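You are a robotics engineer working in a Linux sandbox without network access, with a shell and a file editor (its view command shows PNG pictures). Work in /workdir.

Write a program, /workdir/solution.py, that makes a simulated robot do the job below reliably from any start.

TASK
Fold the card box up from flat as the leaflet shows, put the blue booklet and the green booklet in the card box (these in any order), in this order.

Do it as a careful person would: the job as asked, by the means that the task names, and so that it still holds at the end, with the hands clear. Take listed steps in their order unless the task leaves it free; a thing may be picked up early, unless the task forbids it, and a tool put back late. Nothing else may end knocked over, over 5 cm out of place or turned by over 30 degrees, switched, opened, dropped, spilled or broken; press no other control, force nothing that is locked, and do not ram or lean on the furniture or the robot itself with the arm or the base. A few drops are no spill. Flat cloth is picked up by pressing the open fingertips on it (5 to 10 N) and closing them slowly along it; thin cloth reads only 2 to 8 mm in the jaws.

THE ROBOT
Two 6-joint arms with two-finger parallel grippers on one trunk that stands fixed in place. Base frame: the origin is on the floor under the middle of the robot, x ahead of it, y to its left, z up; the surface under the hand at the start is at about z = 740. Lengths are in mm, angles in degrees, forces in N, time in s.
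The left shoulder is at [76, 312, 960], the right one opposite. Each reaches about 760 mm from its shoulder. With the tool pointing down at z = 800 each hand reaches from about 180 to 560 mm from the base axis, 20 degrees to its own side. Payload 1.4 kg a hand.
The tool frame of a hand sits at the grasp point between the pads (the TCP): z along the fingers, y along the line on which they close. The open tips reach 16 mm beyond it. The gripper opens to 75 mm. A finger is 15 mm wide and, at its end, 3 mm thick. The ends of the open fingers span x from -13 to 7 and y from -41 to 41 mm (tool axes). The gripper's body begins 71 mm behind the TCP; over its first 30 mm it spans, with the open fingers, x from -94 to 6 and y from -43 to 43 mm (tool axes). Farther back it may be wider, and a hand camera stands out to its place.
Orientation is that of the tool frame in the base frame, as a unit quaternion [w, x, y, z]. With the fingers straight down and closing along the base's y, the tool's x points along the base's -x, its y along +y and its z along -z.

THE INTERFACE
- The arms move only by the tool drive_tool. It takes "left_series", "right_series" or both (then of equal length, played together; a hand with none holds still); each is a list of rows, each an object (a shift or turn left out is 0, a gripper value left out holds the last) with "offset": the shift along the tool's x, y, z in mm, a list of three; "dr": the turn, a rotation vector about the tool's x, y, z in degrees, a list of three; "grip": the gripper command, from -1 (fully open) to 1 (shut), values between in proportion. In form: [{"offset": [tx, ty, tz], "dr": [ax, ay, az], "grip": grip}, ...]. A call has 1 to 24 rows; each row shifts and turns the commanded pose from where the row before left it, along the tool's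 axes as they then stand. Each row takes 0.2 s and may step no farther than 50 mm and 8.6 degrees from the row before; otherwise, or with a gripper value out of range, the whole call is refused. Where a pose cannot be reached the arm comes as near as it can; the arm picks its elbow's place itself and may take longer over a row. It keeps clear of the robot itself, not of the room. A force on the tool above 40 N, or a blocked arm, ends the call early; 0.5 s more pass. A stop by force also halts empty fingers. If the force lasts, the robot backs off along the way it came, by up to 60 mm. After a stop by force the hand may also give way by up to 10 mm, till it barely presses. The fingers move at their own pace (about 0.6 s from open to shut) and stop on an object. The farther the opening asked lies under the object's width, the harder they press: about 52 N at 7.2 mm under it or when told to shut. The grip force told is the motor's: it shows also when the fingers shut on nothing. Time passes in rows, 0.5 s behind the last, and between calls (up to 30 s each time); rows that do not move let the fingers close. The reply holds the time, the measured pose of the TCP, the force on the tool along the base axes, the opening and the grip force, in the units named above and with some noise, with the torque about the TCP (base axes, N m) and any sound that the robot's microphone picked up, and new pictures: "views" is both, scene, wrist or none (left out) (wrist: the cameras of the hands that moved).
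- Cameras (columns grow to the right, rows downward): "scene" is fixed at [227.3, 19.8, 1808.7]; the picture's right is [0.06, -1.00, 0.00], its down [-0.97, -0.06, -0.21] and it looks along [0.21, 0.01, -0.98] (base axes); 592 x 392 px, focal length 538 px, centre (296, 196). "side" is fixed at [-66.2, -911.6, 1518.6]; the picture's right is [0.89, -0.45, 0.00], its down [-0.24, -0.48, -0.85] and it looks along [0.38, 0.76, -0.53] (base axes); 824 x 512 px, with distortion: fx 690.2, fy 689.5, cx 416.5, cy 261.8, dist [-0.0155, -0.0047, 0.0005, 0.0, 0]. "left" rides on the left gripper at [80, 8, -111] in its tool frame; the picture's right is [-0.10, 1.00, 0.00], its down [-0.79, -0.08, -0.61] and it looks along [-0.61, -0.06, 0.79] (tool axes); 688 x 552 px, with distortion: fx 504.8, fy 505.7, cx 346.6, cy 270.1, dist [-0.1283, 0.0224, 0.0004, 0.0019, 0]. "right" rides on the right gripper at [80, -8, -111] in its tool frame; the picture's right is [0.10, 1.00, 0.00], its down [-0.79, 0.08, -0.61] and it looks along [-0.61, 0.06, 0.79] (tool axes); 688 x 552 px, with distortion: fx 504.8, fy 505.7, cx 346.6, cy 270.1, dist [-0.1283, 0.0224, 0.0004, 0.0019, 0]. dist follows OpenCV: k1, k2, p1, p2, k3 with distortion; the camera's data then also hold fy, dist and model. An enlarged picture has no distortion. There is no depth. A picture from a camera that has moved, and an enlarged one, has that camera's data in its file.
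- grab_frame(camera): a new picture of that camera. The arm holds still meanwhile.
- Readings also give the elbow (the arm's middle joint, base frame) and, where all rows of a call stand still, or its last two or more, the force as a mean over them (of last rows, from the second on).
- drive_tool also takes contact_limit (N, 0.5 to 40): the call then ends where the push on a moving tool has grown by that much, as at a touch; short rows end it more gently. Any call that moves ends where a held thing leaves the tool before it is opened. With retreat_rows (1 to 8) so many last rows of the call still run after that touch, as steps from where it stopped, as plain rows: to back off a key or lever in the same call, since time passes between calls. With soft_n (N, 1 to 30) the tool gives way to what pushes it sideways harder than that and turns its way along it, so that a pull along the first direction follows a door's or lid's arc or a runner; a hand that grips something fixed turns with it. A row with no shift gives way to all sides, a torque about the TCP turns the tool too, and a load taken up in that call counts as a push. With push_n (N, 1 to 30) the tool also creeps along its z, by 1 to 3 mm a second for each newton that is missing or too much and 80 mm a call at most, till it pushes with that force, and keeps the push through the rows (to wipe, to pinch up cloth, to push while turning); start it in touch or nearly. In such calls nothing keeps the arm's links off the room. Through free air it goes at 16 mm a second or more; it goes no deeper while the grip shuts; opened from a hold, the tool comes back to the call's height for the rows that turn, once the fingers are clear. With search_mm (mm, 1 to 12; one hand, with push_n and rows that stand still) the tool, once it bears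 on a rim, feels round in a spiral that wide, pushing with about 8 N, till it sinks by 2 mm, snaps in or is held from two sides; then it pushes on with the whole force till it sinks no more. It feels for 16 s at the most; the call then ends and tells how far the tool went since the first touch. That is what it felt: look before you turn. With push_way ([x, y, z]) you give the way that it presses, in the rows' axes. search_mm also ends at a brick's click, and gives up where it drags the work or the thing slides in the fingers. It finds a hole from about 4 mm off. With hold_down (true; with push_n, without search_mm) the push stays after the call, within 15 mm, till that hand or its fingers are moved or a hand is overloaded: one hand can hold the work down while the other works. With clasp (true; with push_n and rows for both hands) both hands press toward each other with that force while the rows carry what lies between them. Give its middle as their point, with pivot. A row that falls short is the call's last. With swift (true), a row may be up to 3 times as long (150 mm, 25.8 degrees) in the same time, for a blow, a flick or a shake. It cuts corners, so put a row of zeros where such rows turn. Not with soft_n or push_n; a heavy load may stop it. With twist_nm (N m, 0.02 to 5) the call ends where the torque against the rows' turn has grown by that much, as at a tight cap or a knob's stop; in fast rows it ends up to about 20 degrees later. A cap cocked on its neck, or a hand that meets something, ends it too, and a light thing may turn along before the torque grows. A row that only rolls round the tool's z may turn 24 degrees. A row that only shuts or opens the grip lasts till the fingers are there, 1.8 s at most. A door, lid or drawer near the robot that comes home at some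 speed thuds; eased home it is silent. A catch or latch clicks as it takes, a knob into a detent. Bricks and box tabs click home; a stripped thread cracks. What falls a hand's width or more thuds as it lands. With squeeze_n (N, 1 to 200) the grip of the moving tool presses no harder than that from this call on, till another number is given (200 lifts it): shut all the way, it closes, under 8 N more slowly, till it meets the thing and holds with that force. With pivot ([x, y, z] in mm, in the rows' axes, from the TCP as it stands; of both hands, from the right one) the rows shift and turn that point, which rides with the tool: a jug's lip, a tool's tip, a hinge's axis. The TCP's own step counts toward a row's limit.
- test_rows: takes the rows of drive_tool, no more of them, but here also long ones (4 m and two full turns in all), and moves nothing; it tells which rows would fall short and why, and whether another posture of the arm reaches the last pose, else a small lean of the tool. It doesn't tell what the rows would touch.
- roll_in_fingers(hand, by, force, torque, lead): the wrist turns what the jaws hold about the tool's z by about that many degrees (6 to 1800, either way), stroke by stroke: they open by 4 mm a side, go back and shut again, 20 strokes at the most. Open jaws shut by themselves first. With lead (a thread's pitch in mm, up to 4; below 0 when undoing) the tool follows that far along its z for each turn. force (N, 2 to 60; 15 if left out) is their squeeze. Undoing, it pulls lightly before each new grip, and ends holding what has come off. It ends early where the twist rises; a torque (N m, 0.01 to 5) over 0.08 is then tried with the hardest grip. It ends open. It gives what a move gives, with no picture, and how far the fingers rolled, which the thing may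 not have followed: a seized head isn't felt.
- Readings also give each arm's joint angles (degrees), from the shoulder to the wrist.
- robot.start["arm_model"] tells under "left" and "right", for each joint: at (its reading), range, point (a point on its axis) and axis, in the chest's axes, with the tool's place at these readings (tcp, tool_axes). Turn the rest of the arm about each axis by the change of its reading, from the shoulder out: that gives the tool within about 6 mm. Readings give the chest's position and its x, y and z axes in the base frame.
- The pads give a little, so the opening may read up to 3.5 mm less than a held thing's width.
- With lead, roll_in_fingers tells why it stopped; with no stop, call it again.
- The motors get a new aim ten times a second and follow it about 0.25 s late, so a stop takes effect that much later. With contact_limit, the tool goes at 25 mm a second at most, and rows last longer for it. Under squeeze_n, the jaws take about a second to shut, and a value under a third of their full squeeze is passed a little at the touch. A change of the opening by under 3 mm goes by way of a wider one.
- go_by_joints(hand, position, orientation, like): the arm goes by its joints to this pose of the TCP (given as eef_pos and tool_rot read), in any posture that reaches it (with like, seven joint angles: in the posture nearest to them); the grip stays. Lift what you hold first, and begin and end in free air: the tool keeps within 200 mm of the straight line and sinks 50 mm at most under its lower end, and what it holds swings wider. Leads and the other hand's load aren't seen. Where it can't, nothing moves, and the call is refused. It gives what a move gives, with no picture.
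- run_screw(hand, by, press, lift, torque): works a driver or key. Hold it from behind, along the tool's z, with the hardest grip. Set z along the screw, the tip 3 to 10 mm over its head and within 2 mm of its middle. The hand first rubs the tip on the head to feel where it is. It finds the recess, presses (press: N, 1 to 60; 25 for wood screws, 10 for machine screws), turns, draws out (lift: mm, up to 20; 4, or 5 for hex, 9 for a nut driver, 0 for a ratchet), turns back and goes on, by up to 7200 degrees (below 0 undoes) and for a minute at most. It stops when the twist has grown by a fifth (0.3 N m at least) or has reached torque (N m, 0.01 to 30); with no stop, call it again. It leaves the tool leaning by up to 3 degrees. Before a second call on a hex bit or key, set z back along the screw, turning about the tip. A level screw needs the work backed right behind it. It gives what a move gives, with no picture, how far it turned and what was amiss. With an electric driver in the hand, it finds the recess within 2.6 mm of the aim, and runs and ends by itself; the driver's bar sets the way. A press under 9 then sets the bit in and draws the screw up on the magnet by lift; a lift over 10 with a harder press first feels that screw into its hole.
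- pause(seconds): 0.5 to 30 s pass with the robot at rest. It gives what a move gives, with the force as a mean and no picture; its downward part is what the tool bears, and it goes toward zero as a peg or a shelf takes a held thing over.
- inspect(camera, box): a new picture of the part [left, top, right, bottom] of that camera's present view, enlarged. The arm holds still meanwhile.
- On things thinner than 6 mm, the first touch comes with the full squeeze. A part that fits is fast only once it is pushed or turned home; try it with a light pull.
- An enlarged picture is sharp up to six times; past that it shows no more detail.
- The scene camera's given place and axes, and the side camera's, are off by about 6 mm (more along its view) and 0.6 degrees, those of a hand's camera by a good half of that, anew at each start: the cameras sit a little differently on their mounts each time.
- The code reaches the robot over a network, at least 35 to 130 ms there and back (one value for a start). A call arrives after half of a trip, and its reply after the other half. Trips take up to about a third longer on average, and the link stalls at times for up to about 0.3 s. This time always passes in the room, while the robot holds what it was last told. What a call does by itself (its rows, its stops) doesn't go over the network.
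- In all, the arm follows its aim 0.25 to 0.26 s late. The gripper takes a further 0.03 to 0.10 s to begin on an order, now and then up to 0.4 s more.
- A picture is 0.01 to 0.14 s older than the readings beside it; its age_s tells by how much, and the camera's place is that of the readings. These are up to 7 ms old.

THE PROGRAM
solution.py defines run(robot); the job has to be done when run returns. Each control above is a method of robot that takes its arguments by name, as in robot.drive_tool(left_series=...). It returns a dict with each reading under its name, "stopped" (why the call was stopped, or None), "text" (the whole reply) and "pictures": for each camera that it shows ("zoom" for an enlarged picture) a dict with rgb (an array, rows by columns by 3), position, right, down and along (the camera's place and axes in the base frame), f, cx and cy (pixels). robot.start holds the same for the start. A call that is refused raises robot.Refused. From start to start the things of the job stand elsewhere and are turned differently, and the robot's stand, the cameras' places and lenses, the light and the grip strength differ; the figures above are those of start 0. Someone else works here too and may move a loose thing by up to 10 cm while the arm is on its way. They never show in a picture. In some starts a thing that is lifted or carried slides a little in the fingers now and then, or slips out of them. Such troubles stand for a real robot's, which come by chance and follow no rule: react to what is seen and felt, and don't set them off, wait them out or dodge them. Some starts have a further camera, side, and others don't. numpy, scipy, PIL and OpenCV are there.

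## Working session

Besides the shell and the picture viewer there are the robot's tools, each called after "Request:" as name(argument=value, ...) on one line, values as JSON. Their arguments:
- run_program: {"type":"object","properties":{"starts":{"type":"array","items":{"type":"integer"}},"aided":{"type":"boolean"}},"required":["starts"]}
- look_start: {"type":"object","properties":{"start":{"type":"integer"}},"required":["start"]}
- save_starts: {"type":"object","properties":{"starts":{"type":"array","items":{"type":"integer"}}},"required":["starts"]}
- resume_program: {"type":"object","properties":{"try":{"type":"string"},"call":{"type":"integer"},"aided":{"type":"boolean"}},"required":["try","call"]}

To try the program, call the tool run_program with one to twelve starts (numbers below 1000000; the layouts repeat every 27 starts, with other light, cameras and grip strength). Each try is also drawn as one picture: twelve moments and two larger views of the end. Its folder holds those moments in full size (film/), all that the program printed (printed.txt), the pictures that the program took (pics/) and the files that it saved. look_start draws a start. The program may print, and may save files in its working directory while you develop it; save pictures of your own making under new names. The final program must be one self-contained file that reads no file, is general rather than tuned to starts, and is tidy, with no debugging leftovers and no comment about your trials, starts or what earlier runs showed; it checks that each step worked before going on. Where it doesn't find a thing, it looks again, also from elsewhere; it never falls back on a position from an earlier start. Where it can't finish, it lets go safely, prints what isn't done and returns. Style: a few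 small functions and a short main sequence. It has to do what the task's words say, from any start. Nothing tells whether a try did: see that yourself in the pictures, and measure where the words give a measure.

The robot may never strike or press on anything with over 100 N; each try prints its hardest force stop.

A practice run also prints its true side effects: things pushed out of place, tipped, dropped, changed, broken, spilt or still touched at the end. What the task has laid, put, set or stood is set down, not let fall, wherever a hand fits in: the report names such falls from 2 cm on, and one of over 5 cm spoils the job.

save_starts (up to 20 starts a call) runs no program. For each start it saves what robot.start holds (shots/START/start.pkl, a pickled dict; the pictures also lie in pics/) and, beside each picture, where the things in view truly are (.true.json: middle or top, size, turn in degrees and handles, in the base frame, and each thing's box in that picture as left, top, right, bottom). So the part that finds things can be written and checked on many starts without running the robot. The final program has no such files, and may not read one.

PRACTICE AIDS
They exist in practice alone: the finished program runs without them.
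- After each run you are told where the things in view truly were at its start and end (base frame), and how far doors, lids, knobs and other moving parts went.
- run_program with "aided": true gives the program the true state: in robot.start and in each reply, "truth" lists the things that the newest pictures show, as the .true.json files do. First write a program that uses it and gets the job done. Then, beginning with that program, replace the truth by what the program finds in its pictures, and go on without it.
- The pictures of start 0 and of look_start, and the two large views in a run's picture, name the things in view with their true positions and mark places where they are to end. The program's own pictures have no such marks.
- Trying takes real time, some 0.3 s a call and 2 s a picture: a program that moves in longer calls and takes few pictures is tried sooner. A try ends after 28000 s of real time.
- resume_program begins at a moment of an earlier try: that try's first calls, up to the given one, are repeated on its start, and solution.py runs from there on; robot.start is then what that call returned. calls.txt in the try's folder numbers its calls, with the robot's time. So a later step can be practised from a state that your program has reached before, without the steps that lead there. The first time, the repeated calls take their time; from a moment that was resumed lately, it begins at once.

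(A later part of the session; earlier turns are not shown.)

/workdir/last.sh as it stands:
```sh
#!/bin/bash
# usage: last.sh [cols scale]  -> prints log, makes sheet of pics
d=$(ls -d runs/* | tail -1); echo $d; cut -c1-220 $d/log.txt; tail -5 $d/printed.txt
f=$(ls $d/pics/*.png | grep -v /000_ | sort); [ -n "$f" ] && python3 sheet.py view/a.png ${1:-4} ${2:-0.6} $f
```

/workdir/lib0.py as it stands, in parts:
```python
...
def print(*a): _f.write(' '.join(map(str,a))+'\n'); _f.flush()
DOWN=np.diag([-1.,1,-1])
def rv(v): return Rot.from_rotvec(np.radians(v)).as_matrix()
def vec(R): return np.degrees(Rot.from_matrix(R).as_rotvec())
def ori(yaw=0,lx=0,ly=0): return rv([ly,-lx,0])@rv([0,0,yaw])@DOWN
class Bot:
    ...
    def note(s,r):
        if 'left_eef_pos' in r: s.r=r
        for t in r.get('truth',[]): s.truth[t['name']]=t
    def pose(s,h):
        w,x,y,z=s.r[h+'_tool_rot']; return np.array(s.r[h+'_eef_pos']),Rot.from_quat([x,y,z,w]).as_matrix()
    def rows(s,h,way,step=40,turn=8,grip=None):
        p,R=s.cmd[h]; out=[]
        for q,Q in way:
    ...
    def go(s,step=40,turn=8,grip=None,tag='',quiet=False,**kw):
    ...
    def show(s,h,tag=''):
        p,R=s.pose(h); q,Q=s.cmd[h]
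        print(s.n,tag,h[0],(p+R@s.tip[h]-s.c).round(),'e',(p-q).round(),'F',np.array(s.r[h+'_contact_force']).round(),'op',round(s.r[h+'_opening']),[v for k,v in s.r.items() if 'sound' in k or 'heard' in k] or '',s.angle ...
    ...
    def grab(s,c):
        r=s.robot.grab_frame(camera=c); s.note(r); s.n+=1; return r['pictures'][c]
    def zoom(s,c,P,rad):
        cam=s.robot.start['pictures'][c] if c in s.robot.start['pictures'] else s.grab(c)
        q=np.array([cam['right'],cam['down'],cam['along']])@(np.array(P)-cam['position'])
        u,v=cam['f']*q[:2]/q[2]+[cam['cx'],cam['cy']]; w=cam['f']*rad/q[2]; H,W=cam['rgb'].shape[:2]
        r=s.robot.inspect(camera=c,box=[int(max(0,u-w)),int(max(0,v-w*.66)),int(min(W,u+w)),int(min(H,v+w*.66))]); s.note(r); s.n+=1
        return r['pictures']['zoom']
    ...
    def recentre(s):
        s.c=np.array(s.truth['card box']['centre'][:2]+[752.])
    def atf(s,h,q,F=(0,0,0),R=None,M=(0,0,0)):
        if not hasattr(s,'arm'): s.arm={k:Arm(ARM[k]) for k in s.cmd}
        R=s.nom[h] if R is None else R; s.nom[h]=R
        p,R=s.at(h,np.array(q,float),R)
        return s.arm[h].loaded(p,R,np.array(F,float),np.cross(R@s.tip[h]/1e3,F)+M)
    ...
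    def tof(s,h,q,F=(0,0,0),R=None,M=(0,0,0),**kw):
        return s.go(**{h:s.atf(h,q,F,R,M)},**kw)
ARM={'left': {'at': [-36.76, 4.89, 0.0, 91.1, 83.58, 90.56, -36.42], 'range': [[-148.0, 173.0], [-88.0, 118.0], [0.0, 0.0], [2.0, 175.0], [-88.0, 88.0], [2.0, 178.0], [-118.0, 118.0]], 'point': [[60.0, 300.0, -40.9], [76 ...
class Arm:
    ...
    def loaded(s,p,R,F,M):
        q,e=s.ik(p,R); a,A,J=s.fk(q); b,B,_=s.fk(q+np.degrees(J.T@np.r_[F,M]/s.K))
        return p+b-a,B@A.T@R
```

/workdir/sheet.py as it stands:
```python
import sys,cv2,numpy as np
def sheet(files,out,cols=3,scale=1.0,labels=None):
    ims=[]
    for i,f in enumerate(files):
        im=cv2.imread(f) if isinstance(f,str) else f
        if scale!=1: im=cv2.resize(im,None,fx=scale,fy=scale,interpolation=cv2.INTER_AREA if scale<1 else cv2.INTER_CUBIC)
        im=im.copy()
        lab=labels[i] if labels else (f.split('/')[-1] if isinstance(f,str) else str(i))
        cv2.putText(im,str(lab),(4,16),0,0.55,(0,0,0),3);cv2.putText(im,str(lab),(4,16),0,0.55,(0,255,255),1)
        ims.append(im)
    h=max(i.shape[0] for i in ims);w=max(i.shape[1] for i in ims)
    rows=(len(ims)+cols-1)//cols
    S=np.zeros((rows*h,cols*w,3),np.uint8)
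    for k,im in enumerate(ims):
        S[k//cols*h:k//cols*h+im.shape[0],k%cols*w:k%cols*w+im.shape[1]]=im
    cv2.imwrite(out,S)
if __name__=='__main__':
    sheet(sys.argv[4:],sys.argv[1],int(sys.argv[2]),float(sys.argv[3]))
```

View /workdir/view/a.png

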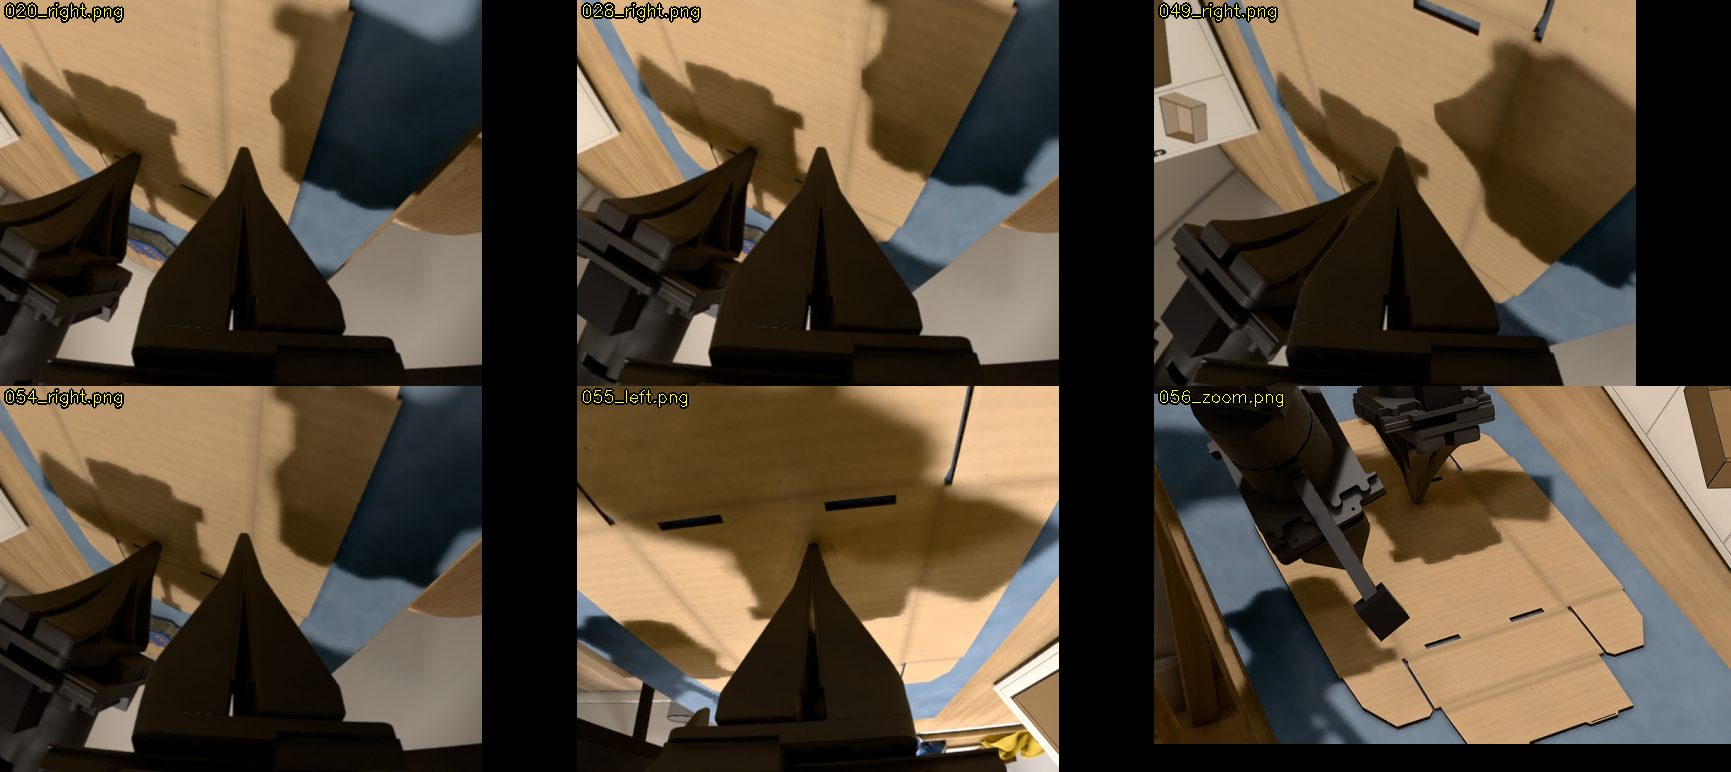

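```bash
cd /workdir
cat > e8.py <<'E'
def run(robot):
    b=Bot(robot); c=b.c; h='right'; Y=-20
    b.go(left=([300,350,950],DOWN),right=(c+[-80,-60,140],ori(90,0,15)),grip=-1,quiet=True)
    b.arm={k:Arm(ARM[k]) for k in b.cmd}
    def pinch(phi,w,press,lift,out=0,dz=0,tag='',**kw):
        a=np.radians(phi); E=np.array([-61.5-(48+out)*np.cos(a),Y,48*np.sin(a)+dz])
        psi=np.arcsin((E[2]-dz-2.8)/w); A=E+w*np.array([np.cos(psi),0,-np.sin(psi)])
        R=rv([0,np.degrees(psi),0])@ori(90,0,15); mid=(E+A)/2; p=c+mid-R@[5,0,16]
        FA=np.array([0,0,-press]); FE=lift*np.array([np.sin(a),0,np.cos(a)])
        M=(np.cross(c+A-p,FA)+np.cross(c+E-p,FE))/1e3
        b.tip[h]=np.array([5,-np.sign(R[0,1])*w/2,16])
        b.go(right=b.arm[h].loaded(p,R,FA+FE,M),tag=tag+' %d %d'%(phi,w),**kw); print('      roll',vec(b.pose(h)[1]@ori(90,0,15).T),b.r['right_finger_force'],b.r['right_opening'])
    pinch(0,75,0,0,4,15); pinch(0,75,0,0,4,0,step=4); pinch(0,75,15,-2,4,step=5)
    b.grab('right')
    pinch(0,68,15,-2,grip=1-68/37.5); 
    for phi,w in ((8,68),(16,64),(28,60),(40,56),(52,52)):
        pinch(phi,w,15,3,grip=1-w/37.5,step=4,turn=2)
    b.grab('right')
    b.zoom('side',c,200)
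    b.go(right=[b.cmd[h]]*4,grip=-1,tag='open')
    b.note(robot.pause(seconds=10)); b.show('right')
E
cat lib0.py e8.py > solution.py
```

```text
(no output)
```

Request:
run_program(starts=[2], aided=true)

```text
start 2: the program ran to its end; ended at 31 s after 15 calls; force stops 0; side effects: order box is still touched; picture: runs/012_start2/film.png
truly, at the start (base frame, mm): card box middle [416.0, 18.0, 753.0], turned -90.0 degrees; blue booklet middle [472.0, 320.0, 763.0], turned -59.0 degrees; card box inside top [420.0, 18.0, 755.0], turned -90.0 degrees; green booklet middle [397.0, -329.0, 762.0], turned 54.0 degrees; card box right front ear middle [332.0, -100.0, 753.0], turned to 0.0 degrees (shut 90.0, open 0.0); card box left front ear middle [331.0, 134.0, 753.0], turned to 0.0 degrees (shut 90.0, open 0.0); card box right outer wall middle [417.0, -100.0, 753.0], turned to 0.0 degrees (shut 90.0, open 0.0); card box right wall top middle [417.0, -127.0, 753.0], turned to 0.0 degrees (shut 90.0, open 0.0); card box front wall middle [330.0, 17.0, 753.0], turned to -0.0 degrees (shut 90.0, open 0.0); card box left outer wall middle [415.0, 135.0, 753.0], turned to 0.0 degrees (shut 90.0, open 0.0); card box left wall top middle [415.0, 163.0, 753.0], turned to 0.0 degrees (shut 90.0, open 0.0); card box right inner wall middle [417.0, -154.0, 753.0], turned to 0.0 degrees (shut 90.0, open 0.0); card box left inner wall middle [415.0, 189.0, 753.0], turned to 0.0 degrees (shut 90.0, open 0.0); blue work board middle [406.0, 18.0, 746.0], turned -90.0 degrees; card box right back ear middle [501.0, -99.0, 753.0], turned to 0.0 degrees (shut 90.0, open 0.0); card box left back ear middle [500.0, 135.0, 753.0], turned to 0.0 degrees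 (shut 90.0, open 0.0)
truly, at the end (base frame, mm): card box middle [421.0, 21.0, 753.0], turned -90.0 degrees; blue booklet middle [472.0, 320.0, 763.0], turned -59.0 degrees; card box inside top [425.0, 21.0, 755.0], turned -90.0 degrees; green booklet middle [397.0, -329.0, 762.0], turned 54.0 degrees; card box front wall middle [336.0, 21.0, 754.0], turned to 0.3 degrees (shut 90.0, open 0.0); blue work board middle [406.0, 18.0, 746.0], turned -90.0 degrees; card box right front ear middle [338.0, -96.0, 754.0], turned to 0.1 degrees (shut 90.0, open 0.0); card box right outer wall middle [422.0, -96.0, 754.0], turned to 0.5 degrees (shut 90.0, open 0.0); card box left front ear middle [336.0, 138.0, 754.0], turned to 0.0 degrees (shut 90.0, open 0.0); card box right wall top middle [422.0, -124.0, 754.0], turned to 0.0 degrees (shut 90.0, open 0.0); card box left outer wall middle [421.0, 139.0, 754.0], turned to 0.2 degrees (shut 90.0, open 0.0); card box back wall middle [507.0, 22.0, 754.0], turned to 0.1 degrees (shut 90.0, open 0.0); card box right inner wall middle [422.0, -151.0, 754.0], turned to 0.0 degrees (shut 90.0, open 0.0); card box left wall top middle [420.0, 166.0, 754.0], turned to -0.0 degrees (shut 90.0, open 0.0); card box right back ear middle [506.0, -95.0, 754.0], turned to 0.1 degrees (shut 90.0, open 0.0); card box left back ear middle [505.0, 138.0, 754.0], turned to 0.0 degrees (shut 90.0, open 0.0)
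truly, parts that move: card box right front ear turns from 90 (shut) to 0 (open) degrees: 0 at the start, 0 to 0.2 on the way, 0.1 at the end; card box left front ear turns from 90 (shut) to 0 (open) degrees: 0 at the start, 0 to 0 on the way, 0 at the end; card box right outer wall turns from 90 (shut) to 0 (open) degrees: 0 at the start, 0 to 0.5 on the way, 0.5 at the end; card box right wall top turns from 90 (shut) to 0 (open) degrees: 0 at the start, 0 to 0 on the way, 0 at the end; card box front wall turns from 90 (shut) to 0 (open) degrees: -0 at the start, -0 to 0.3 on the way, 0.3 at the end; card box left outer wall turns from 90 (shut) to 0 (open) degrees: 0 at the start, 0 to 0.2 on the way, 0.2 at the end; card box left wall top turns from 90 (shut) to 0 (open) degrees: 0 at the start, 0 to 0 on the way, -0 at the end; card box right inner wall turns from 90 (shut) to 0 (open) degrees: 0 at the start, 0 to 0 on the way, 0 at the end
```

```bash
cd /workdir; ./last.sh 3 0.7
```

```text
runs/012_start2
2  0 75 r [-112 -20 18] e [1 0 3] F [-1 -3 1] op 75   box 0 0 1 y0 t0
      roll [0.1 -2 0.1] 0.2 74.9
3  0 75 r [-113 -19 3] e [1 1 3] F [0 -1 0] op 75   box 0 0 1 y0 t0
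      roll [0.2 -2.1 0.1] 0.1 74.9
4  0 75 r [-117 -22 -1] e [42 33 39] F [3 -1 16] op 75   box 0 0 1 y0 t0
      roll [0.7 -0.1 -0.8] 0.1 74.6
6  0 68 r [-115 -23 0] e [38 33 39] F [1 1 14] op 68   box -1 0 1 y0 t0
      roll [0.1 0.1 -0.8] 0.0 67.6
7  8 68 r [-113 -23 5] e [25 20 27] F [-1 0 12] op 68   box -1 0 1 y0 t0
      roll [-0.7 3.8 -0.3] 0.0 67.6
8  16 64 r [-109 -23 11] e [17 16 28] F [-4 -3 11] op 64   box -2 0 1 y0 t0
      roll [-1 9.2 -0.3] 0.1 63.5
9  28 60 r [-103 -23 22] e [3 9 33] F [-3 -1 12] op 60   box -2 0 1 y0 t0
      roll [-0.7 18.2 -0.2] 0.0 60.0
10  40 56 r [-94 -22 32] e [-11 4 43] F [-4 -2 14] op 55   box -2 0 1 y0 t0
      roll [-0.7 28.6 -0.4] 0.1 55.1
11  52 52 r [-83 -19 37] e [-9 12 53] F [-7 -3 16] op 51   box 0 1 1 y0 t0
      roll [-0.1 37.1 -2.5] 0.0 50.7
14 open r [-85 -16 44] e [-11 15 59] F [-10 -6 19] op 73   box 5 3 1 y0 t0
14  r [-85 -16 44] e [-11 15 60] F [-9 -6 18] op 74   box 5 3 1 y0 t0
```

View /workdir/view/a.png

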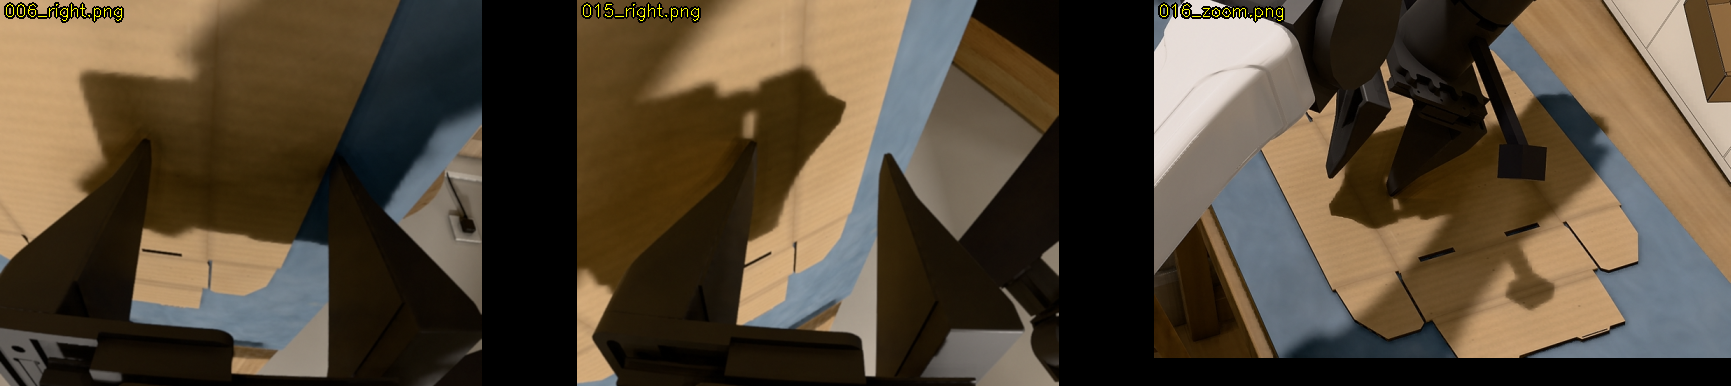

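```bash
cd /workdir; cat > e8.py <<'E'
def run(robot):
    b=Bot(robot); c=b.c; h='right'; Y=-20
    b.go(left=([300,350,950],DOWN),right=(c+[-80,-60,140],ori(90,0,15)),grip=-1,quiet=True)
    b.arm={k:Arm(ARM[k]) for k in b.cmd}
    def pinch(phi,w,press,lift,out=0,dz=0,tag='',**kw):
        a=np.radians(phi); E=np.array([-61.5-(48+out)*np.cos(a),Y,48*np.sin(a)+dz])
        psi=np.arcsin((E[2]-dz-2.8)/w); A=E+w*np.array([np.cos(psi),0,-np.sin(psi)])
        R=rv([0,np.degrees(psi),0])@ori(90,0,15); mid=(E+A)/2; p=b.c+mid-R@[5,0,16]
        FA=np.array([0,0,-press]); FE=lift*np.array([np.sin(a),0,np.cos(a)])
        M=(np.cross(b.c+A-p,FA)+np.cross(b.c+E-p,FE))/1e3
        b.tip[h]=np.array([5,-np.sign(R[0,1])*w/2,16])
        b.go(right=b.arm[h].loaded(p,R,FA+FE,M),tag=tag+' %d %d'%(phi,w),**kw); print('      roll',vec(b.pose(h)[1]@ori(90,0,15).T),b.r['right_finger_force'],b.r['right_opening'])
    pinch(0,75,0,0,4,15); pinch(0,75,0,0,4,0,step=4); pinch(0,75,18,-2,4,step=5)
    for w in (68,64,60,56):
        b.go(right=[b.cmd[h]]*3,grip=1-w/37.5,tag='close'); print(b.r['right_finger_force'],b.r['right_opening'])
        if b.r['right_finger_force']>5: break
    b.grab('right'); b.recentre()
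    w=b.r['right_opening']
    pinch(0,w,18,-1,step=4)
    for phi in (8,16,28,40,52):
        w-=3.5
        pinch(phi,w,18,3,grip=1-(w-1)/37.5,step=4,turn=2)
    b.grab('right')
    b.zoom('side',c,200)
    b.go(right=[b.cmd[h]]*4,grip=-1,tag='open')
    b.note(robot.pause(seconds=10)); b.show('right')
E
cat lib0.py e8.py > solution.py
```

```text
(no output)
```

Request:
run_program(starts=[2], aided=true)

```text
start 2: the program ran to its end; ended at 38 s after 19 calls; force stops 1, the hardest at 40 N; side effects: order box is still touched; picture: runs/013_start2/film.png
truly, at the start (base frame, mm): card box middle [416.0, 18.0, 753.0], turned -90.0 degrees; blue booklet middle [472.0, 320.0, 763.0], turned -59.0 degrees; card box inside top [420.0, 18.0, 755.0], turned -90.0 degrees; green booklet middle [397.0, -329.0, 762.0], turned 54.0 degrees; card box right front ear middle [332.0, -100.0, 753.0], turned to 0.0 degrees (shut 90.0, open 0.0); card box left front ear middle [331.0, 134.0, 753.0], turned to 0.0 degrees (shut 90.0, open 0.0); card box right outer wall middle [417.0, -100.0, 753.0], turned to 0.0 degrees (shut 90.0, open 0.0); card box right wall top middle [417.0, -127.0, 753.0], turned to 0.0 degrees (shut 90.0, open 0.0); card box front wall middle [330.0, 17.0, 753.0], turned to -0.0 degrees (shut 90.0, open 0.0); card box left outer wall middle [415.0, 135.0, 753.0], turned to 0.0 degrees (shut 90.0, open 0.0); card box left wall top middle [415.0, 163.0, 753.0], turned to 0.0 degrees (shut 90.0, open 0.0); card box right inner wall middle [417.0, -154.0, 753.0], turned to 0.0 degrees (shut 90.0, open 0.0); card box left inner wall middle [415.0, 189.0, 753.0], turned to 0.0 degrees (shut 90.0, open 0.0); blue work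 board middle [406.0, 18.0, 746.0], turned -90.0 degrees; card box right back ear middle [501.0, -99.0, 753.0], turned to 0.0 degrees (shut 90.0, open 0.0); card box left back ear middle [500.0, 135.0, 753.0], turned to 0.0 degrees (shut 90.0, open 0.0)
truly, at the end (base frame, mm): card box middle [427.0, 25.0, 753.0], turned -90.0 degrees; blue booklet middle [472.0, 320.0, 763.0], turned -59.0 degrees; card box inside top [431.0, 25.0, 755.0], turned -90.0 degrees; green booklet middle [397.0, -329.0, 762.0], turned 54.0 degrees; card box front wall middle [341.0, 24.0, 754.0], turned to 0.3 degrees (shut 90.0, open 0.0); blue work board middle [406.0, 18.0, 746.0], turned -90.0 degrees; card box right front ear middle [343.0, -93.0, 754.0], turned to 0.2 degrees (shut 90.0, open 0.0); card box right outer wall middle [427.0, -93.0, 754.0], turned to 0.5 degrees (shut 90.0, open 0.0); card box left front ear middle [342.0, 141.0, 754.0], turned to 0.1 degrees (shut 90.0, open 0.0); card box right wall top middle [428.0, -120.0, 754.0], turned to 0.0 degrees (shut 90.0, open 0.0); card box left outer wall middle [426.0, 142.0, 754.0], turned to 0.3 degrees (shut 90.0, open 0.0); card box back wall middle [512.0, 25.0, 753.0], turned to -0.0 degrees (shut 90.0, open 0.0); card box right inner wall middle [428.0, -147.0, 754.0], turned to 0.0 degrees (shut 90.0, open 0.0); card box left wall top middle [426.0, 169.0, 754.0], turned to 0.0 degrees (shut 90.0, open 0.0); card box right back ear middle [512.0, -92.0, 754.0], turned to 0.1 degrees (shut 90.0, open 0.0); card box left inner wall middle [426.0, 196.0, 754.0], turned to 0.0 degrees (shut 90.0, open 0.0)
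truly, parts that move: card box right front ear turns from 90 (shut) to 0 (open) degrees: 0 at the start, 0 to 0.2 on the way, 0.2 at the end; card box left front ear turns from 90 (shut) to 0 (open) degrees: 0 at the start, 0 to 0.1 on the way, 0.1 at the end; card box right outer wall turns from 90 (shut) to 0 (open) degrees: 0 at the start, 0 to 0.5 on the way, 0.5 at the end; card box right wall top turns from 90 (shut) to 0 (open) degrees: 0 at the start, 0 to 0 on the way, 0 at the end; card box front wall turns from 90 (shut) to 0 (open) degrees: -0 at the start, -0 to 4.9 on the way, 0.3 at the end; card box left outer wall turns from 90 (shut) to 0 (open) degrees: 0 at the start, 0 to 0.3 on the way, 0.3 at the end; card box left wall top turns from 90 (shut) to 0 (open) degrees: 0 at the start, 0 to 0 on the way, 0 at the end; card box right inner wall turns from 90 (shut) to 0 (open) degrees: 0 at the start, 0 to 0 on the way, 0 at the end
```

```bash
cd /workdir; ./last.sh 3 0.7
```

```text
runs/013_start2
2  0 75 r [-112 -20 18] e [2 0 3] F [0 -2 1] op 75   box 0 0 1 y0 t0
      roll [0.2 -1.9 0.1] 0.2 74.9
3  0 75 r [-113 -19 3] e [1 0 2] F [0 -1 1] op 75   box 0 0 1 y0 t0
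      roll [0.4 -2 0] 0.1 74.9
4  0 75 r [-118 -23 -1] e [49 39 44] F [4 0 19] op 74   box 0 0 1 y0 t0
      roll [0.6 0.3 -1] 0.1 74.5
5 close r [-119 -23 -1] e [48 39 44] F [4 1 20] op 69   box -2 0 1 y0 t0
0.0 68.6
6 close r [-120 -23 -1] e [47 39 44] F [2 0 19] op 64   box -1 0 1 y0 t0
4.7 64.4
7 close r [-122 -23 -1] e [45 40 44] F [0 -1 19] op 61   box -1 0 1 y0 t0
4.8 61.0
8 close r [-123 -24 -1] e [44 39 44] F [0 -1 19] op 58   box 0 0 1 y0 t0
5.9 57.6
10  0 57 r [-115 -23 -1] e [44 38 42] F [3 1 17] op 56   box 0 0 1 y0 t0
      roll [0.4 -0.3 -0.5] 0.0 55.9
11  8 54 r [-111 -23 4] e [29 24 33] F [-1 2 14] op 54  fw=4 box 0 0 1 y0 t0
      roll [-1 4.2 -0.8] 4.1 54.0
12  16 50 r [-109 -24 11] e [15 17 34] F [-3 -2 14] op 49   box 0 0 1 y0 t0
      roll [-0.7 11.4 -0.5] 0.1 49.4
13  28 47 r [-101 -23 23] e [-5 8 44] F [-2 -1 16] op 46   box 0 0 1 y0 t0
      roll [-0.7 23.6 -0.2] 0.1 45.6
14  40 43 r [-91 -23 33] e [-18 4 62] F [-3 -2 18] op 42   box 0 0 1 y0 t0
      roll [-0.5 38.7 -0.5] 0.0 41.5
15  52 40 r [-80 -16 31] e [-7 25 69] F [2 1 18] op 38   box 9 5 1 y0 t0
      roll [3.4 38.9 -1.2] 0.1 38.3
   STOP row 3 (right hand): the force on the tool passed 
18 open r [-96 -13 49] e [0 0 0] F [-6 -2 2] op 72   box 10 6 1 y0 t0
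18  r [-95 -13 48] e [1 0 0] F [-5 -2 1] op 72   box 11 7 1 y0 t0
```

```bash
cd /workdir
cat > e9.py <<'E'
def run(robot):
    b=Bot(robot); c=b.c
    b.go(left=(c+[100,20,120],ori(-90,10,-30)),right=([300,-350,950],DOWN),grip=1,quiet=True)
    b.tip['left']=np.array([5,0,16]); b.tip['right']=np.array([5,0,16])
    b.tof('left',[122,0,15],R=ori(-90,10,-30),quiet=True); b.tof('left',[122,0,0],F=[0,0,-2],step=4)
    b.tof('left',[32,0,0],F=[-1,0,-2],step=8,tag='shove'); b.tof('left',[45,0,40],tag='up'); b.recentre(); print(b.c)
    b.tof('left',[-5,45,20],R=ori(-90,0,-20),quiet=True); b.tof('left',[-5,45,3],step=4); b.tof('left',[-5,45,3],F=[-1,0,-16],step=4)
    Y=-55
    b.tof('right',[-130,Y,80],R=ori(90,30,30),quiet=True); b.tof('right',[-125,Y,10],quiet=True)
    b.tof('right',[-122,Y,-16],step=4,tag='down')
    b.tof('right',[-100,Y,-16],tag='in',step=5)
    b.grab('right')
    def pol(a,r): a=np.radians(a); return np.array([-61.5-r*np.cos(a),Y,r*np.sin(a)])
    def ang(): return b.truth['card box front wall']['now']
    for a in (-10,0,10,20,30,45,60):
        b.tof('right',pol(a,36),tag='up %d'%a,step=3,quiet=True);b.go(right=[b.cmd['right']]*3,tag='still'); print(b.r['right_mean force'])
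    b.grab('right')
    for A in (60,90,105,120,135,150):
        b.go(right=[b.atf('right',pol(a,36)+[-3,0,0]) for a in range(int(ang())//10*10,A,10)]+[b.atf('right',pol(A,36)+[-3,0,0],F=[2,0,0])],quiet=True,step=6)
        b.go(right=[b.cmd['right']]*3,tag='fold %d'%A); print(b.r['right_mean force'])
        if A in(90,150): b.grab('right')
        b.go(right=[b.atf('right',pol(a,36)+[-3,0,0]) for a in range(A,max(A-90,-10),-10)],tag='back',step=10)
    b.note(robot.pause(seconds=10)); b.show('right')
    b.grab('right'); b.grab('left')
    b.zoom('side',b.c,200)
    b.show('left')
E
cat lib0.py e9.py > solution.py
```

```text
(no output)
```

Request:
run_program(starts=[2], aided=true)

```text
start 2: the program ran to its end; ended at 111 s after 56 calls; force stops 0; side effects: order box is still touched; picture: runs/014_start2/film.png
truly, at the start (base frame, mm): card box middle [416.0, 18.0, 753.0], turned -90.0 degrees; blue booklet middle [472.0, 320.0, 763.0], turned -59.0 degrees; card box inside top [420.0, 18.0, 755.0], turned -90.0 degrees; green booklet middle [397.0, -329.0, 762.0], turned 54.0 degrees; card box right front ear middle [332.0, -100.0, 753.0], turned to 0.0 degrees (shut 90.0, open 0.0); card box left front ear middle [331.0, 134.0, 753.0], turned to 0.0 degrees (shut 90.0, open 0.0); card box right outer wall middle [417.0, -100.0, 753.0], turned to 0.0 degrees (shut 90.0, open 0.0); card box right wall top middle [417.0, -127.0, 753.0], turned to 0.0 degrees (shut 90.0, open 0.0); card box front wall middle [330.0, 17.0, 753.0], turned to -0.0 degrees (shut 90.0, open 0.0); card box left outer wall middle [415.0, 135.0, 753.0], turned to 0.0 degrees (shut 90.0, open 0.0); card box left wall top middle [415.0, 163.0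, 753.0], turned to 0.0 degrees (shut 90.0, open 0.0); card box right inner wall middle [417.0, -154.0, 753.0], turned to 0.0 degrees (shut 90.0, open 0.0); card box left inner wall middle [415.0, 189.0, 753.0], turned to 0.0 degrees (shut 90.0, open 0.0); blue work board middle [406.0, 18.0, 746.0], turned -90.0 degrees; card box right back ear middle [501.0, -99.0, 753.0], turned to 0.0 degrees (shut 90.0, open 0.0); card box left back ear middle [500.0, 135.0, 753.0], turned to 0.0 degrees (shut 90.0, open 0.0)
truly, at the end (base frame, mm): card box middle [342.0, 15.0, 753.0], turned -87.0 degrees; blue booklet middle [472.0, 320.0, 763.0], turned -59.0 degrees; card box inside top [346.0, 15.0, 755.0], turned -87.0 degrees; green booklet middle [397.0, -329.0, 762.0], turned 54.0 degrees; card box left outer wall middle [336.0, 132.0, 753.0], turned to 0.0 degrees (shut 90.0, open 0.0); blue work board middle [406.0, 18.0, 746.0], turned -90.0 degrees; card box left wall top middle [334.0, 160.0, 754.0], turned to -0.0 degrees (shut 90.0, open 0.0); card box back wall middle [428.0, 20.0, 753.0], turned to 0.0 degrees (shut 90.0, open 0.0); card box front wall middle [257.0, 11.0, 753.0], turned to 0.0 degrees (shut 90.0, open 0.0); card box left back ear middle [420.0, 136.0, 754.0], turned to 0.0 degrees (shut 90.0, open 0.0); card box left front ear middle [252.0, 127.0, 754.0], turned to 0.0 degrees (shut 90.0, open 0.0); card box left inner wall middle [333.0, 187.0, 754.0], turned to -0.0 degrees (shut 90.0, open 0.0); card box right front ear middle [264.0, -106.0, 754.0], turned to 0.0 degrees (shut 90.0, open 0.0); card box right outer wall middle [349.0, -102.0, 753.0], turned to 0.0 degrees (shut 90.0, open 0.0); card box right back ear middle [433.0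, -97.0, 754.0], turned to 0.0 degrees (shut 90.0, open 0.0); card box right wall top middle [350.0, -129.0, 753.0], turned to 0.0 degrees (shut 90.0, open 0.0)
truly, parts that move: card box right front ear turns from 90 (shut) to 0 (open) degrees: 0 at the start, 0 to 0 on the way, 0 at the end; card box left front ear turns from 90 (shut) to 0 (open) degrees: 0 at the start, 0 to 0.1 on the way, 0 at the end; card box right outer wall turns from 90 (shut) to 0 (open) degrees: 0 at the start, 0 to 0 on the way, 0 at the end; card box right wall top turns from 90 (shut) to 0 (open) degrees: 0 at the start, 0 to 0 on the way, 0 at the end; card box front wall turns from 90 (shut) to 0 (open) degrees: -0 at the start, -0 to -0 on the way, 0 at the end; card box left outer wall turns from 90 (shut) to 0 (open) degrees: 0 at the start, 0 to 0 on the way, 0 at the end; card box left wall top turns from 90 (shut) to 0 (open) degrees: 0 at the start, 0 to 0 on the way, -0 at the end; card box right inner wall turns from 90 (shut) to 0 (open) degrees: 0 at the start, 0 to 0 on the way, -0 at the end
```

```bash
cd /workdir; ./last.sh 4 0.6
```

```text
runs/014_start2
3  l [120 3 3] e [5 -2 14] F [0 1 4] op 0   box 0 0 1 y0 t0
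4 shove l [43 0 4] e [26 -7 15] F [3 0 3] op 0   box -67 -4 2 y2 t0
5 up l [44 2 36] e [-1 2 -4] F [-3 0 1] op 0   box -73 -3 2 y3 t0
[343 15 752]
7  l [-4 45 5] e [1 0 2] F [0 1 2] op 0   box 0 0 1 y3 t0
8  l [-6 46 3] e [38 -31 32] F [3 -1 16] op 0   box 0 0 1 y3 t0
11 down r [-129 -56 70] e [-7 -1 86] F [0 0 1] op 0   box -1 0 1 y3 t0
12 in r [-108 -58 68] e [-8 -3 84] F [-1 0 1] op 0   box -1 0 1 y3 t0
15 still r [-104 -58 77] e [-7 -2 83] F [-1 0 -1] op 0   box -1 0 1 y3 t0
[-0.61, -0.02, -0.79]
17 still r [-104 -57 83] e [-7 -2 83] F [0 0 0] op 0   box -1 0 1 y3 t0
[0.02, 0.37, -0.64]
19 still r [-105 -57 89] e [-8 -2 83] F [1 0 -1] op 0   box -1 0 1 y3 t0
[-0.16, -0.01, -1.12]
21 still r [-102 -57 96] e [-7 -2 84] F [0 -1 -1] op 0   box -1 0 1 y3 t0
[-0.58, -0.07, -0.61]
23 still r [-100 -58 101] e [-7 -3 83] F [-1 0 -1] op 0   box -1 0 1 y3 t0
[-0.33, -0.15, -0.5]
25 still r [-94 -56 109] e [-7 -1 84] F [0 1 0] op 0   box -1 0 1 y3 t0
[-0.38, -0.24, -0.63]
27 still r [-87 -58 114] e [-7 -3 83] F [-1 -1 0] op 0   box -1 0 1 y3 t0
[-0.39, 0.07, -0.81]
30 fold 60 r [-80 -54 123] e [-6 0 86] F [0 1 0] op 0   box -1 0 1 y3 t0
[-0.08, 0.35, 0.51]
31 back r [-107 -55 87] e [-6 0 87] F [0 -2 1] op 0   box -1 0 1 y3 t0
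33 fold 90 r [-64 -56 126] e [-8 -2 84] F [-1 -1 0] op 0   box -1 0 1 y3 t0
[-0.96, -0.65, -0.25]
35 back r [-106 -56 92] e [-6 -1 86] F [1 0 1] op 0   box -1 0 1 y3 t0
38 fold 105 r [-54 -55 125] e [-8 -2 84] F [0 -1 0] op 0   box -1 0 1 y3 t0
[-0.9, -0.37, 0.0]
39 back r [-103 -56 101] e [-6 -1 86] F [0 0 0] op 0   box -1 0 1 y3 t0
42 fold 120 r [-45 -54 123] e [-8 -1 85] F [-1 0 1] op 0   box -1 0 1 y3 t0
[-1.06, -0.44, -0.12]
43 back r [-98 -55 109] e [-6 0 86] F [0 0 1] op 0   box -1 0 1 y3 t0
46 fold 135 r [-37 -53 119] e [-8 0 86] F [0 0 0] op 0   box -1 0 1 y3 t0
[0.08, 0.03, 0.26]
47 back r [-92 -56 115] e [-7 -1 85] F [0 0 0] op 0   box -1 0 1 y3 t0
50 fold 150 r [-31 -53 111] e [-8 0 85] F [0 0 0] op 0   box -1 0 1 y3 t0
[-0.18, -0.58, 0.01]
52 back r [-84 -54 119] e [-7 1 85] F [1 2 0] op 0   box -1 0 1 y3 t0
52  r [-84 -54 119] e [-7 1 85] F [1 0 0] op 0   box -1 0 1 y3 t0
55  l [-7 46 3] e [37 -31 32] F [0 -1 16] op 0   box -1 0 1 y3 t0
```

View /workdir/view/a.png

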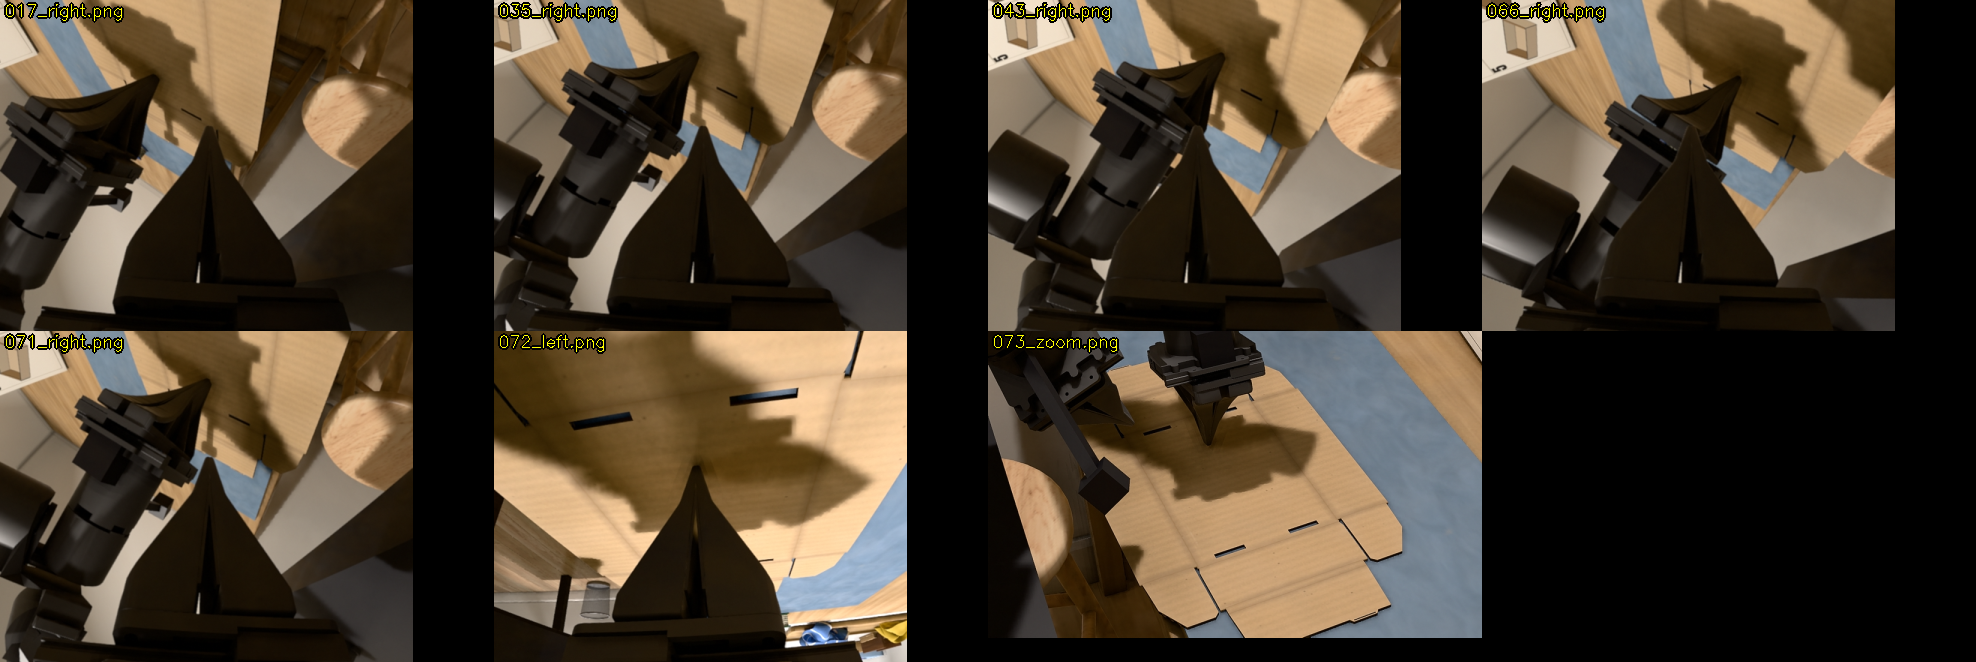

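```bash
cd /workdir
python3 - <<'E'
s=open('lib0.py').read()
s=s.replace("""        for t in r.get('truth',[]): s.truth[t['name']]=t
""","""        for t in r.get('truth',[]): s.truth[t['name']]=t
        for l in r['text'].split('\\n'):
            if not re.match(r'time_s|(left|right)_|chest|stopped|\\w+ joints allow|.*times; it has|truth',l) and l.strip(): print('   NOTE',l[:200])
""")
open('lib0.py','w').write(s)
E
sed -i "s/R=ori(90,30,30)/R=ori(90,20,35)/" e9.py; cat lib0.py e9.py > solution.py
```

```text
(no output)
```

Request:
run_program(starts=[0], aided=true)

```text
start 0: the program ran to its end; ended at 115 s after 56 calls; force stops 0; side effects: order box is still touched; picture: runs/015_start0/film.png
truly, at the start (base frame, mm): card box middle [465.0, 30.0, 753.0], turned -91.0 degrees; blue booklet middle [439.0, 358.0, 763.0], turned 36.0 degrees; card box inside top [469.0, 30.0, 755.0], turned -91.0 degrees; green booklet middle [462.0, -293.0, 763.0], turned -82.0 degrees; card box right front ear middle [379.0, -86.0, 753.0], turned to 0.0 degrees (shut 90.0, open 0.0); card box right wall top middle [463.0, -115.0, 753.0], turned to 0.0 degrees (shut 90.0, open 0.0); card box right inner wall middle [463.0, -142.0, 753.0], turned to 0.0 degrees (shut 90.0, open 0.0); card box right outer wall middle [463.0, -87.0, 753.0], turned to 0.0 degrees (shut 90.0, open 0.0); card box front wall middle [379.0, 31.0, 753.0], turned to 0.0 degrees (shut 90.0, open 0.0); blue work board middle [455.0, 30.0, 746.0], turned -91.0 degrees; card box right back ear middle [548.0, -88.0, 753.0], turned to 0.0 degrees (shut 90.0, open 0.0); card box left front ear middle [382.0, 148.0, 753.0], turned to 0.0 degrees (shut 90.0, open 0.0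); card box back wall middle [550.0, 29.0, 753.0], turned to 0.0 degrees (shut 90.0, open 0.0); card box left outer wall middle [466.0, 148.0, 753.0], turned to 0.0 degrees (shut 90.0, open 0.0); card box left wall top middle [467.0, 175.0, 753.0], turned to 0.0 degrees (shut 90.0, open 0.0); card box left inner wall middle [467.0, 202.0, 753.0], turned to 0.0 degrees (shut 90.0, open 0.0)
truly, at the end (base frame, mm): card box middle [381.0, 29.0, 753.0], turned -91.0 degrees; blue booklet middle [439.0, 358.0, 763.0], turned 36.0 degrees; card box inside top [385.0, 29.0, 755.0], turned -91.0 degrees; green booklet middle [462.0, -293.0, 763.0], turned -82.0 degrees; card box right front ear middle [294.0, -86.0, 754.0], turned to 0.0 degrees (shut 90.0, open 0.0); card box left outer wall middle [383.0, 146.0, 753.0], turned to 0.0 degrees (shut 90.0, open 0.0); card box front wall middle [295.0, 31.0, 754.0], turned to 1.3 degrees (shut 90.0, open 0.0); blue work board middle [455.0, 30.0, 746.0], turned -91.0 degrees; card box left wall top middle [384.0, 174.0, 754.0], turned to -0.0 degrees (shut 90.0, open 0.0); card box left front ear middle [299.0, 147.0, 754.0], turned to 0.0 degrees (shut 90.0, open 0.0); card box back wall middle [466.0, 27.0, 753.0], turned to 0.0 degrees (shut 90.0, open 0.0); card box right outer wall middle [378.0, -89.0, 753.0], turned to 0.0 degrees (shut 90.0, open 0.0); card box left back ear middle [467.0, 144.0, 754.0], turned to 0.0 degrees (shut 90.0, open 0.0); card box left inner wall middle [384.0, 201.0, 754.0], turned to -0.0 degrees (shut 90.0, open 0.0); card box right wall top middle [378.0, -116.0, 753.0], turned to -0.0 degrees (shut 90.0, open 0.0); card box right inner wall middle [377.0, -143.0, 753.0], turned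 to -0.0 degrees (shut 90.0, open 0.0)
truly, parts that move: card box right front ear turns from 90 (shut) to 0 (open) degrees: 0 at the start, 0 to 0 on the way, 0 at the end; card box right wall top turns from 90 (shut) to 0 (open) degrees: 0 at the start, 0 to 0 on the way, -0 at the end; card box right inner wall turns from 90 (shut) to 0 (open) degrees: 0 at the start, 0 to 0 on the way, -0 at the end; card box right outer wall turns from 90 (shut) to 0 (open) degrees: 0 at the start, 0 to 0 on the way, 0 at the end; card box front wall turns from 90 (shut) to 0 (open) degrees: 0 at the start, 0 to 2.2 on the way, 1.3 at the end; card box right back ear turns from 90 (shut) to 0 (open) degrees: 0 at the start, 0 to 0.1 on the way, 0 at the end; card box left front ear turns from 90 (shut) to 0 (open) degrees: 0 at the start, 0 to 0 on the way, 0 at the end; card box back wall turns from 90 (shut) to 0 (open) degrees: 0 at the start, -0.1 to 0 on the way, 0 at the end
```

```bash
cd /workdir; ./last.sh 4 0.6
```

```text
runs/015_start0
3  l [117 4 -5] e [3 0 7] F [8 -3 1] op 0   box 0 0 1 y-1 t0
4 shove l [30 2 -5] e [13 -4 8] F [6 -2 0] op 0   box -82 -1 2 y-1 t0
5 up l [41 1 34] e [-3 0 -6] F [0 2 -3] op 0   box -84 -1 2 y-1 t0
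[381 29 752]
7  l [-4 45 5] e [0 0 2] F [0 1 0] op 0   box 0 0 2 y-1 t0
8  l [-12 50 -2] e [35 -24 30] F [-2 2 16] op 0   box -1 0 1 y-1 t0
11 down r [-122 -55 -17] e [0 0 -1] F [0 0 2] op 0   box 0 0 1 y-1 t0
12 in r [-104 -54 -17] e [-4 1 -1] F [-2 0 0] op 0   box 0 0 1 y-1 t0
   NOTE taken
15 still r [-105 -56 -11] e [-7 -1 -5] F [-1 0 -1] op 0  fw=2 box 0 0 1 y-1 t0
[-1.06, 0.43, -1.71]
17 still r [-105 -57 -7] e [-7 -2 -6] F [-2 1 -1] op 0  fw=2 box 0 0 1 y-1 t0
[-0.98, 0.43, -1.47]
19 still r [-100 -55 4] e [-3 0 -2] F [-1 0 -1] op 0  fw=1 box 0 0 1 y-1 t0
[-0.49, -0.19, -0.86]
21 still r [-98 -54 10] e [-3 0 -2] F [-1 0 -1] op 0  fw=1 box 0 0 1 y-1 t0
[-0.12, -0.04, -0.92]
23 still r [-94 -55 17] e [-2 0 -1] F [0 -1 0] op 0  fw=1 box 0 0 1 y-1 t0
[-0.35, -0.33, -0.68]
25 still r [-89 -56 23] e [-2 0 -2] F [0 0 0] op 0  fw=1 box 0 0 1 y-1 t0
[-0.16, 0.04, -1.2]
27 still r [-80 -55 30] e [-1 0 -1] F [0 1 -1] op 0  fw=1 box 0 0 1 y-1 t0
[-0.35, 0.18, -0.55]
   NOTE taken
30 fold 60 r [-72 -53 37] e [-2 0 -2] F [-2 -1 -1] op 0  fw=1 box 0 0 1 y-1 t0
[-0.27, -0.01, 0.14]
31 back r [-101 -54 1] e [0 1 1] F [0 -1 1] op 0  fw=1 box 0 0 1 y-1 t0
33 fold 90 r [-54 -53 44] e [-3 0 0] F [0 0 2] op 0  fw=1 box 0 0 1 y-1 t0
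[-0.62, -0.52, 0.18]
   NOTE taken
35 back r [-100 -53 7] e [0 1 1] F [1 -1 2] op 0  fw=1 box 0 0 1 y-1 t0
38 fold 105 r [-44 -52 43] e [-2 1 0] F [0 0 1] op 0  fw=1 box 0 0 1 y-1 t0
[-0.43, -0.36, 0.68]
39 back r [-97 -54 16] e [0 1 1] F [1 0 0] op 0  fw=1 box 0 0 1 y-1 t0
42 fold 120 r [-34 -53 40] e [-1 0 1] F [0 0 1] op 0  fw=1 box 0 0 1 y-1 t0
[-0.31, -0.29, 0.8]
43 back r [-92 -53 24] e [1 2 1] F [1 0 1] op 0  fw=1 box 0 0 1 y-1 t0
46 fold 135 r [-27 -51 34] e [-1 1 1] F [0 1 0] op 0  fw=1 box 0 0 1 y-1 t0
[0.03, 0.3, 0.42]
47 back r [-86 -54 29] e [-1 1 -1] F [2 1 -1] op 0  fw=1 box 0 0 1 y-1 t0
50 fold 150 r [-22 -53 25] e [-2 0 -1] F [-1 0 1] op 0  fw=1 box 0 0 1 y-1 t0
[-0.62, -0.41, 0.24]
   NOTE taken
52 back r [-77 -55 33] e [0 0 -1] F [0 -2 0] op 0  fw=1 box 0 0 1 y-1 t0
52  r [-77 -55 33] e [0 0 -1] F [0 0 0] op 0  fw=1 box 0 0 1 y-1 t0
   NOTE taken
   NOTE taken
55  l [-11 50 -2] e [36 -24 30] F [0 0 14] op 0  fw=1 box 0 0 1 y-1 t0
```

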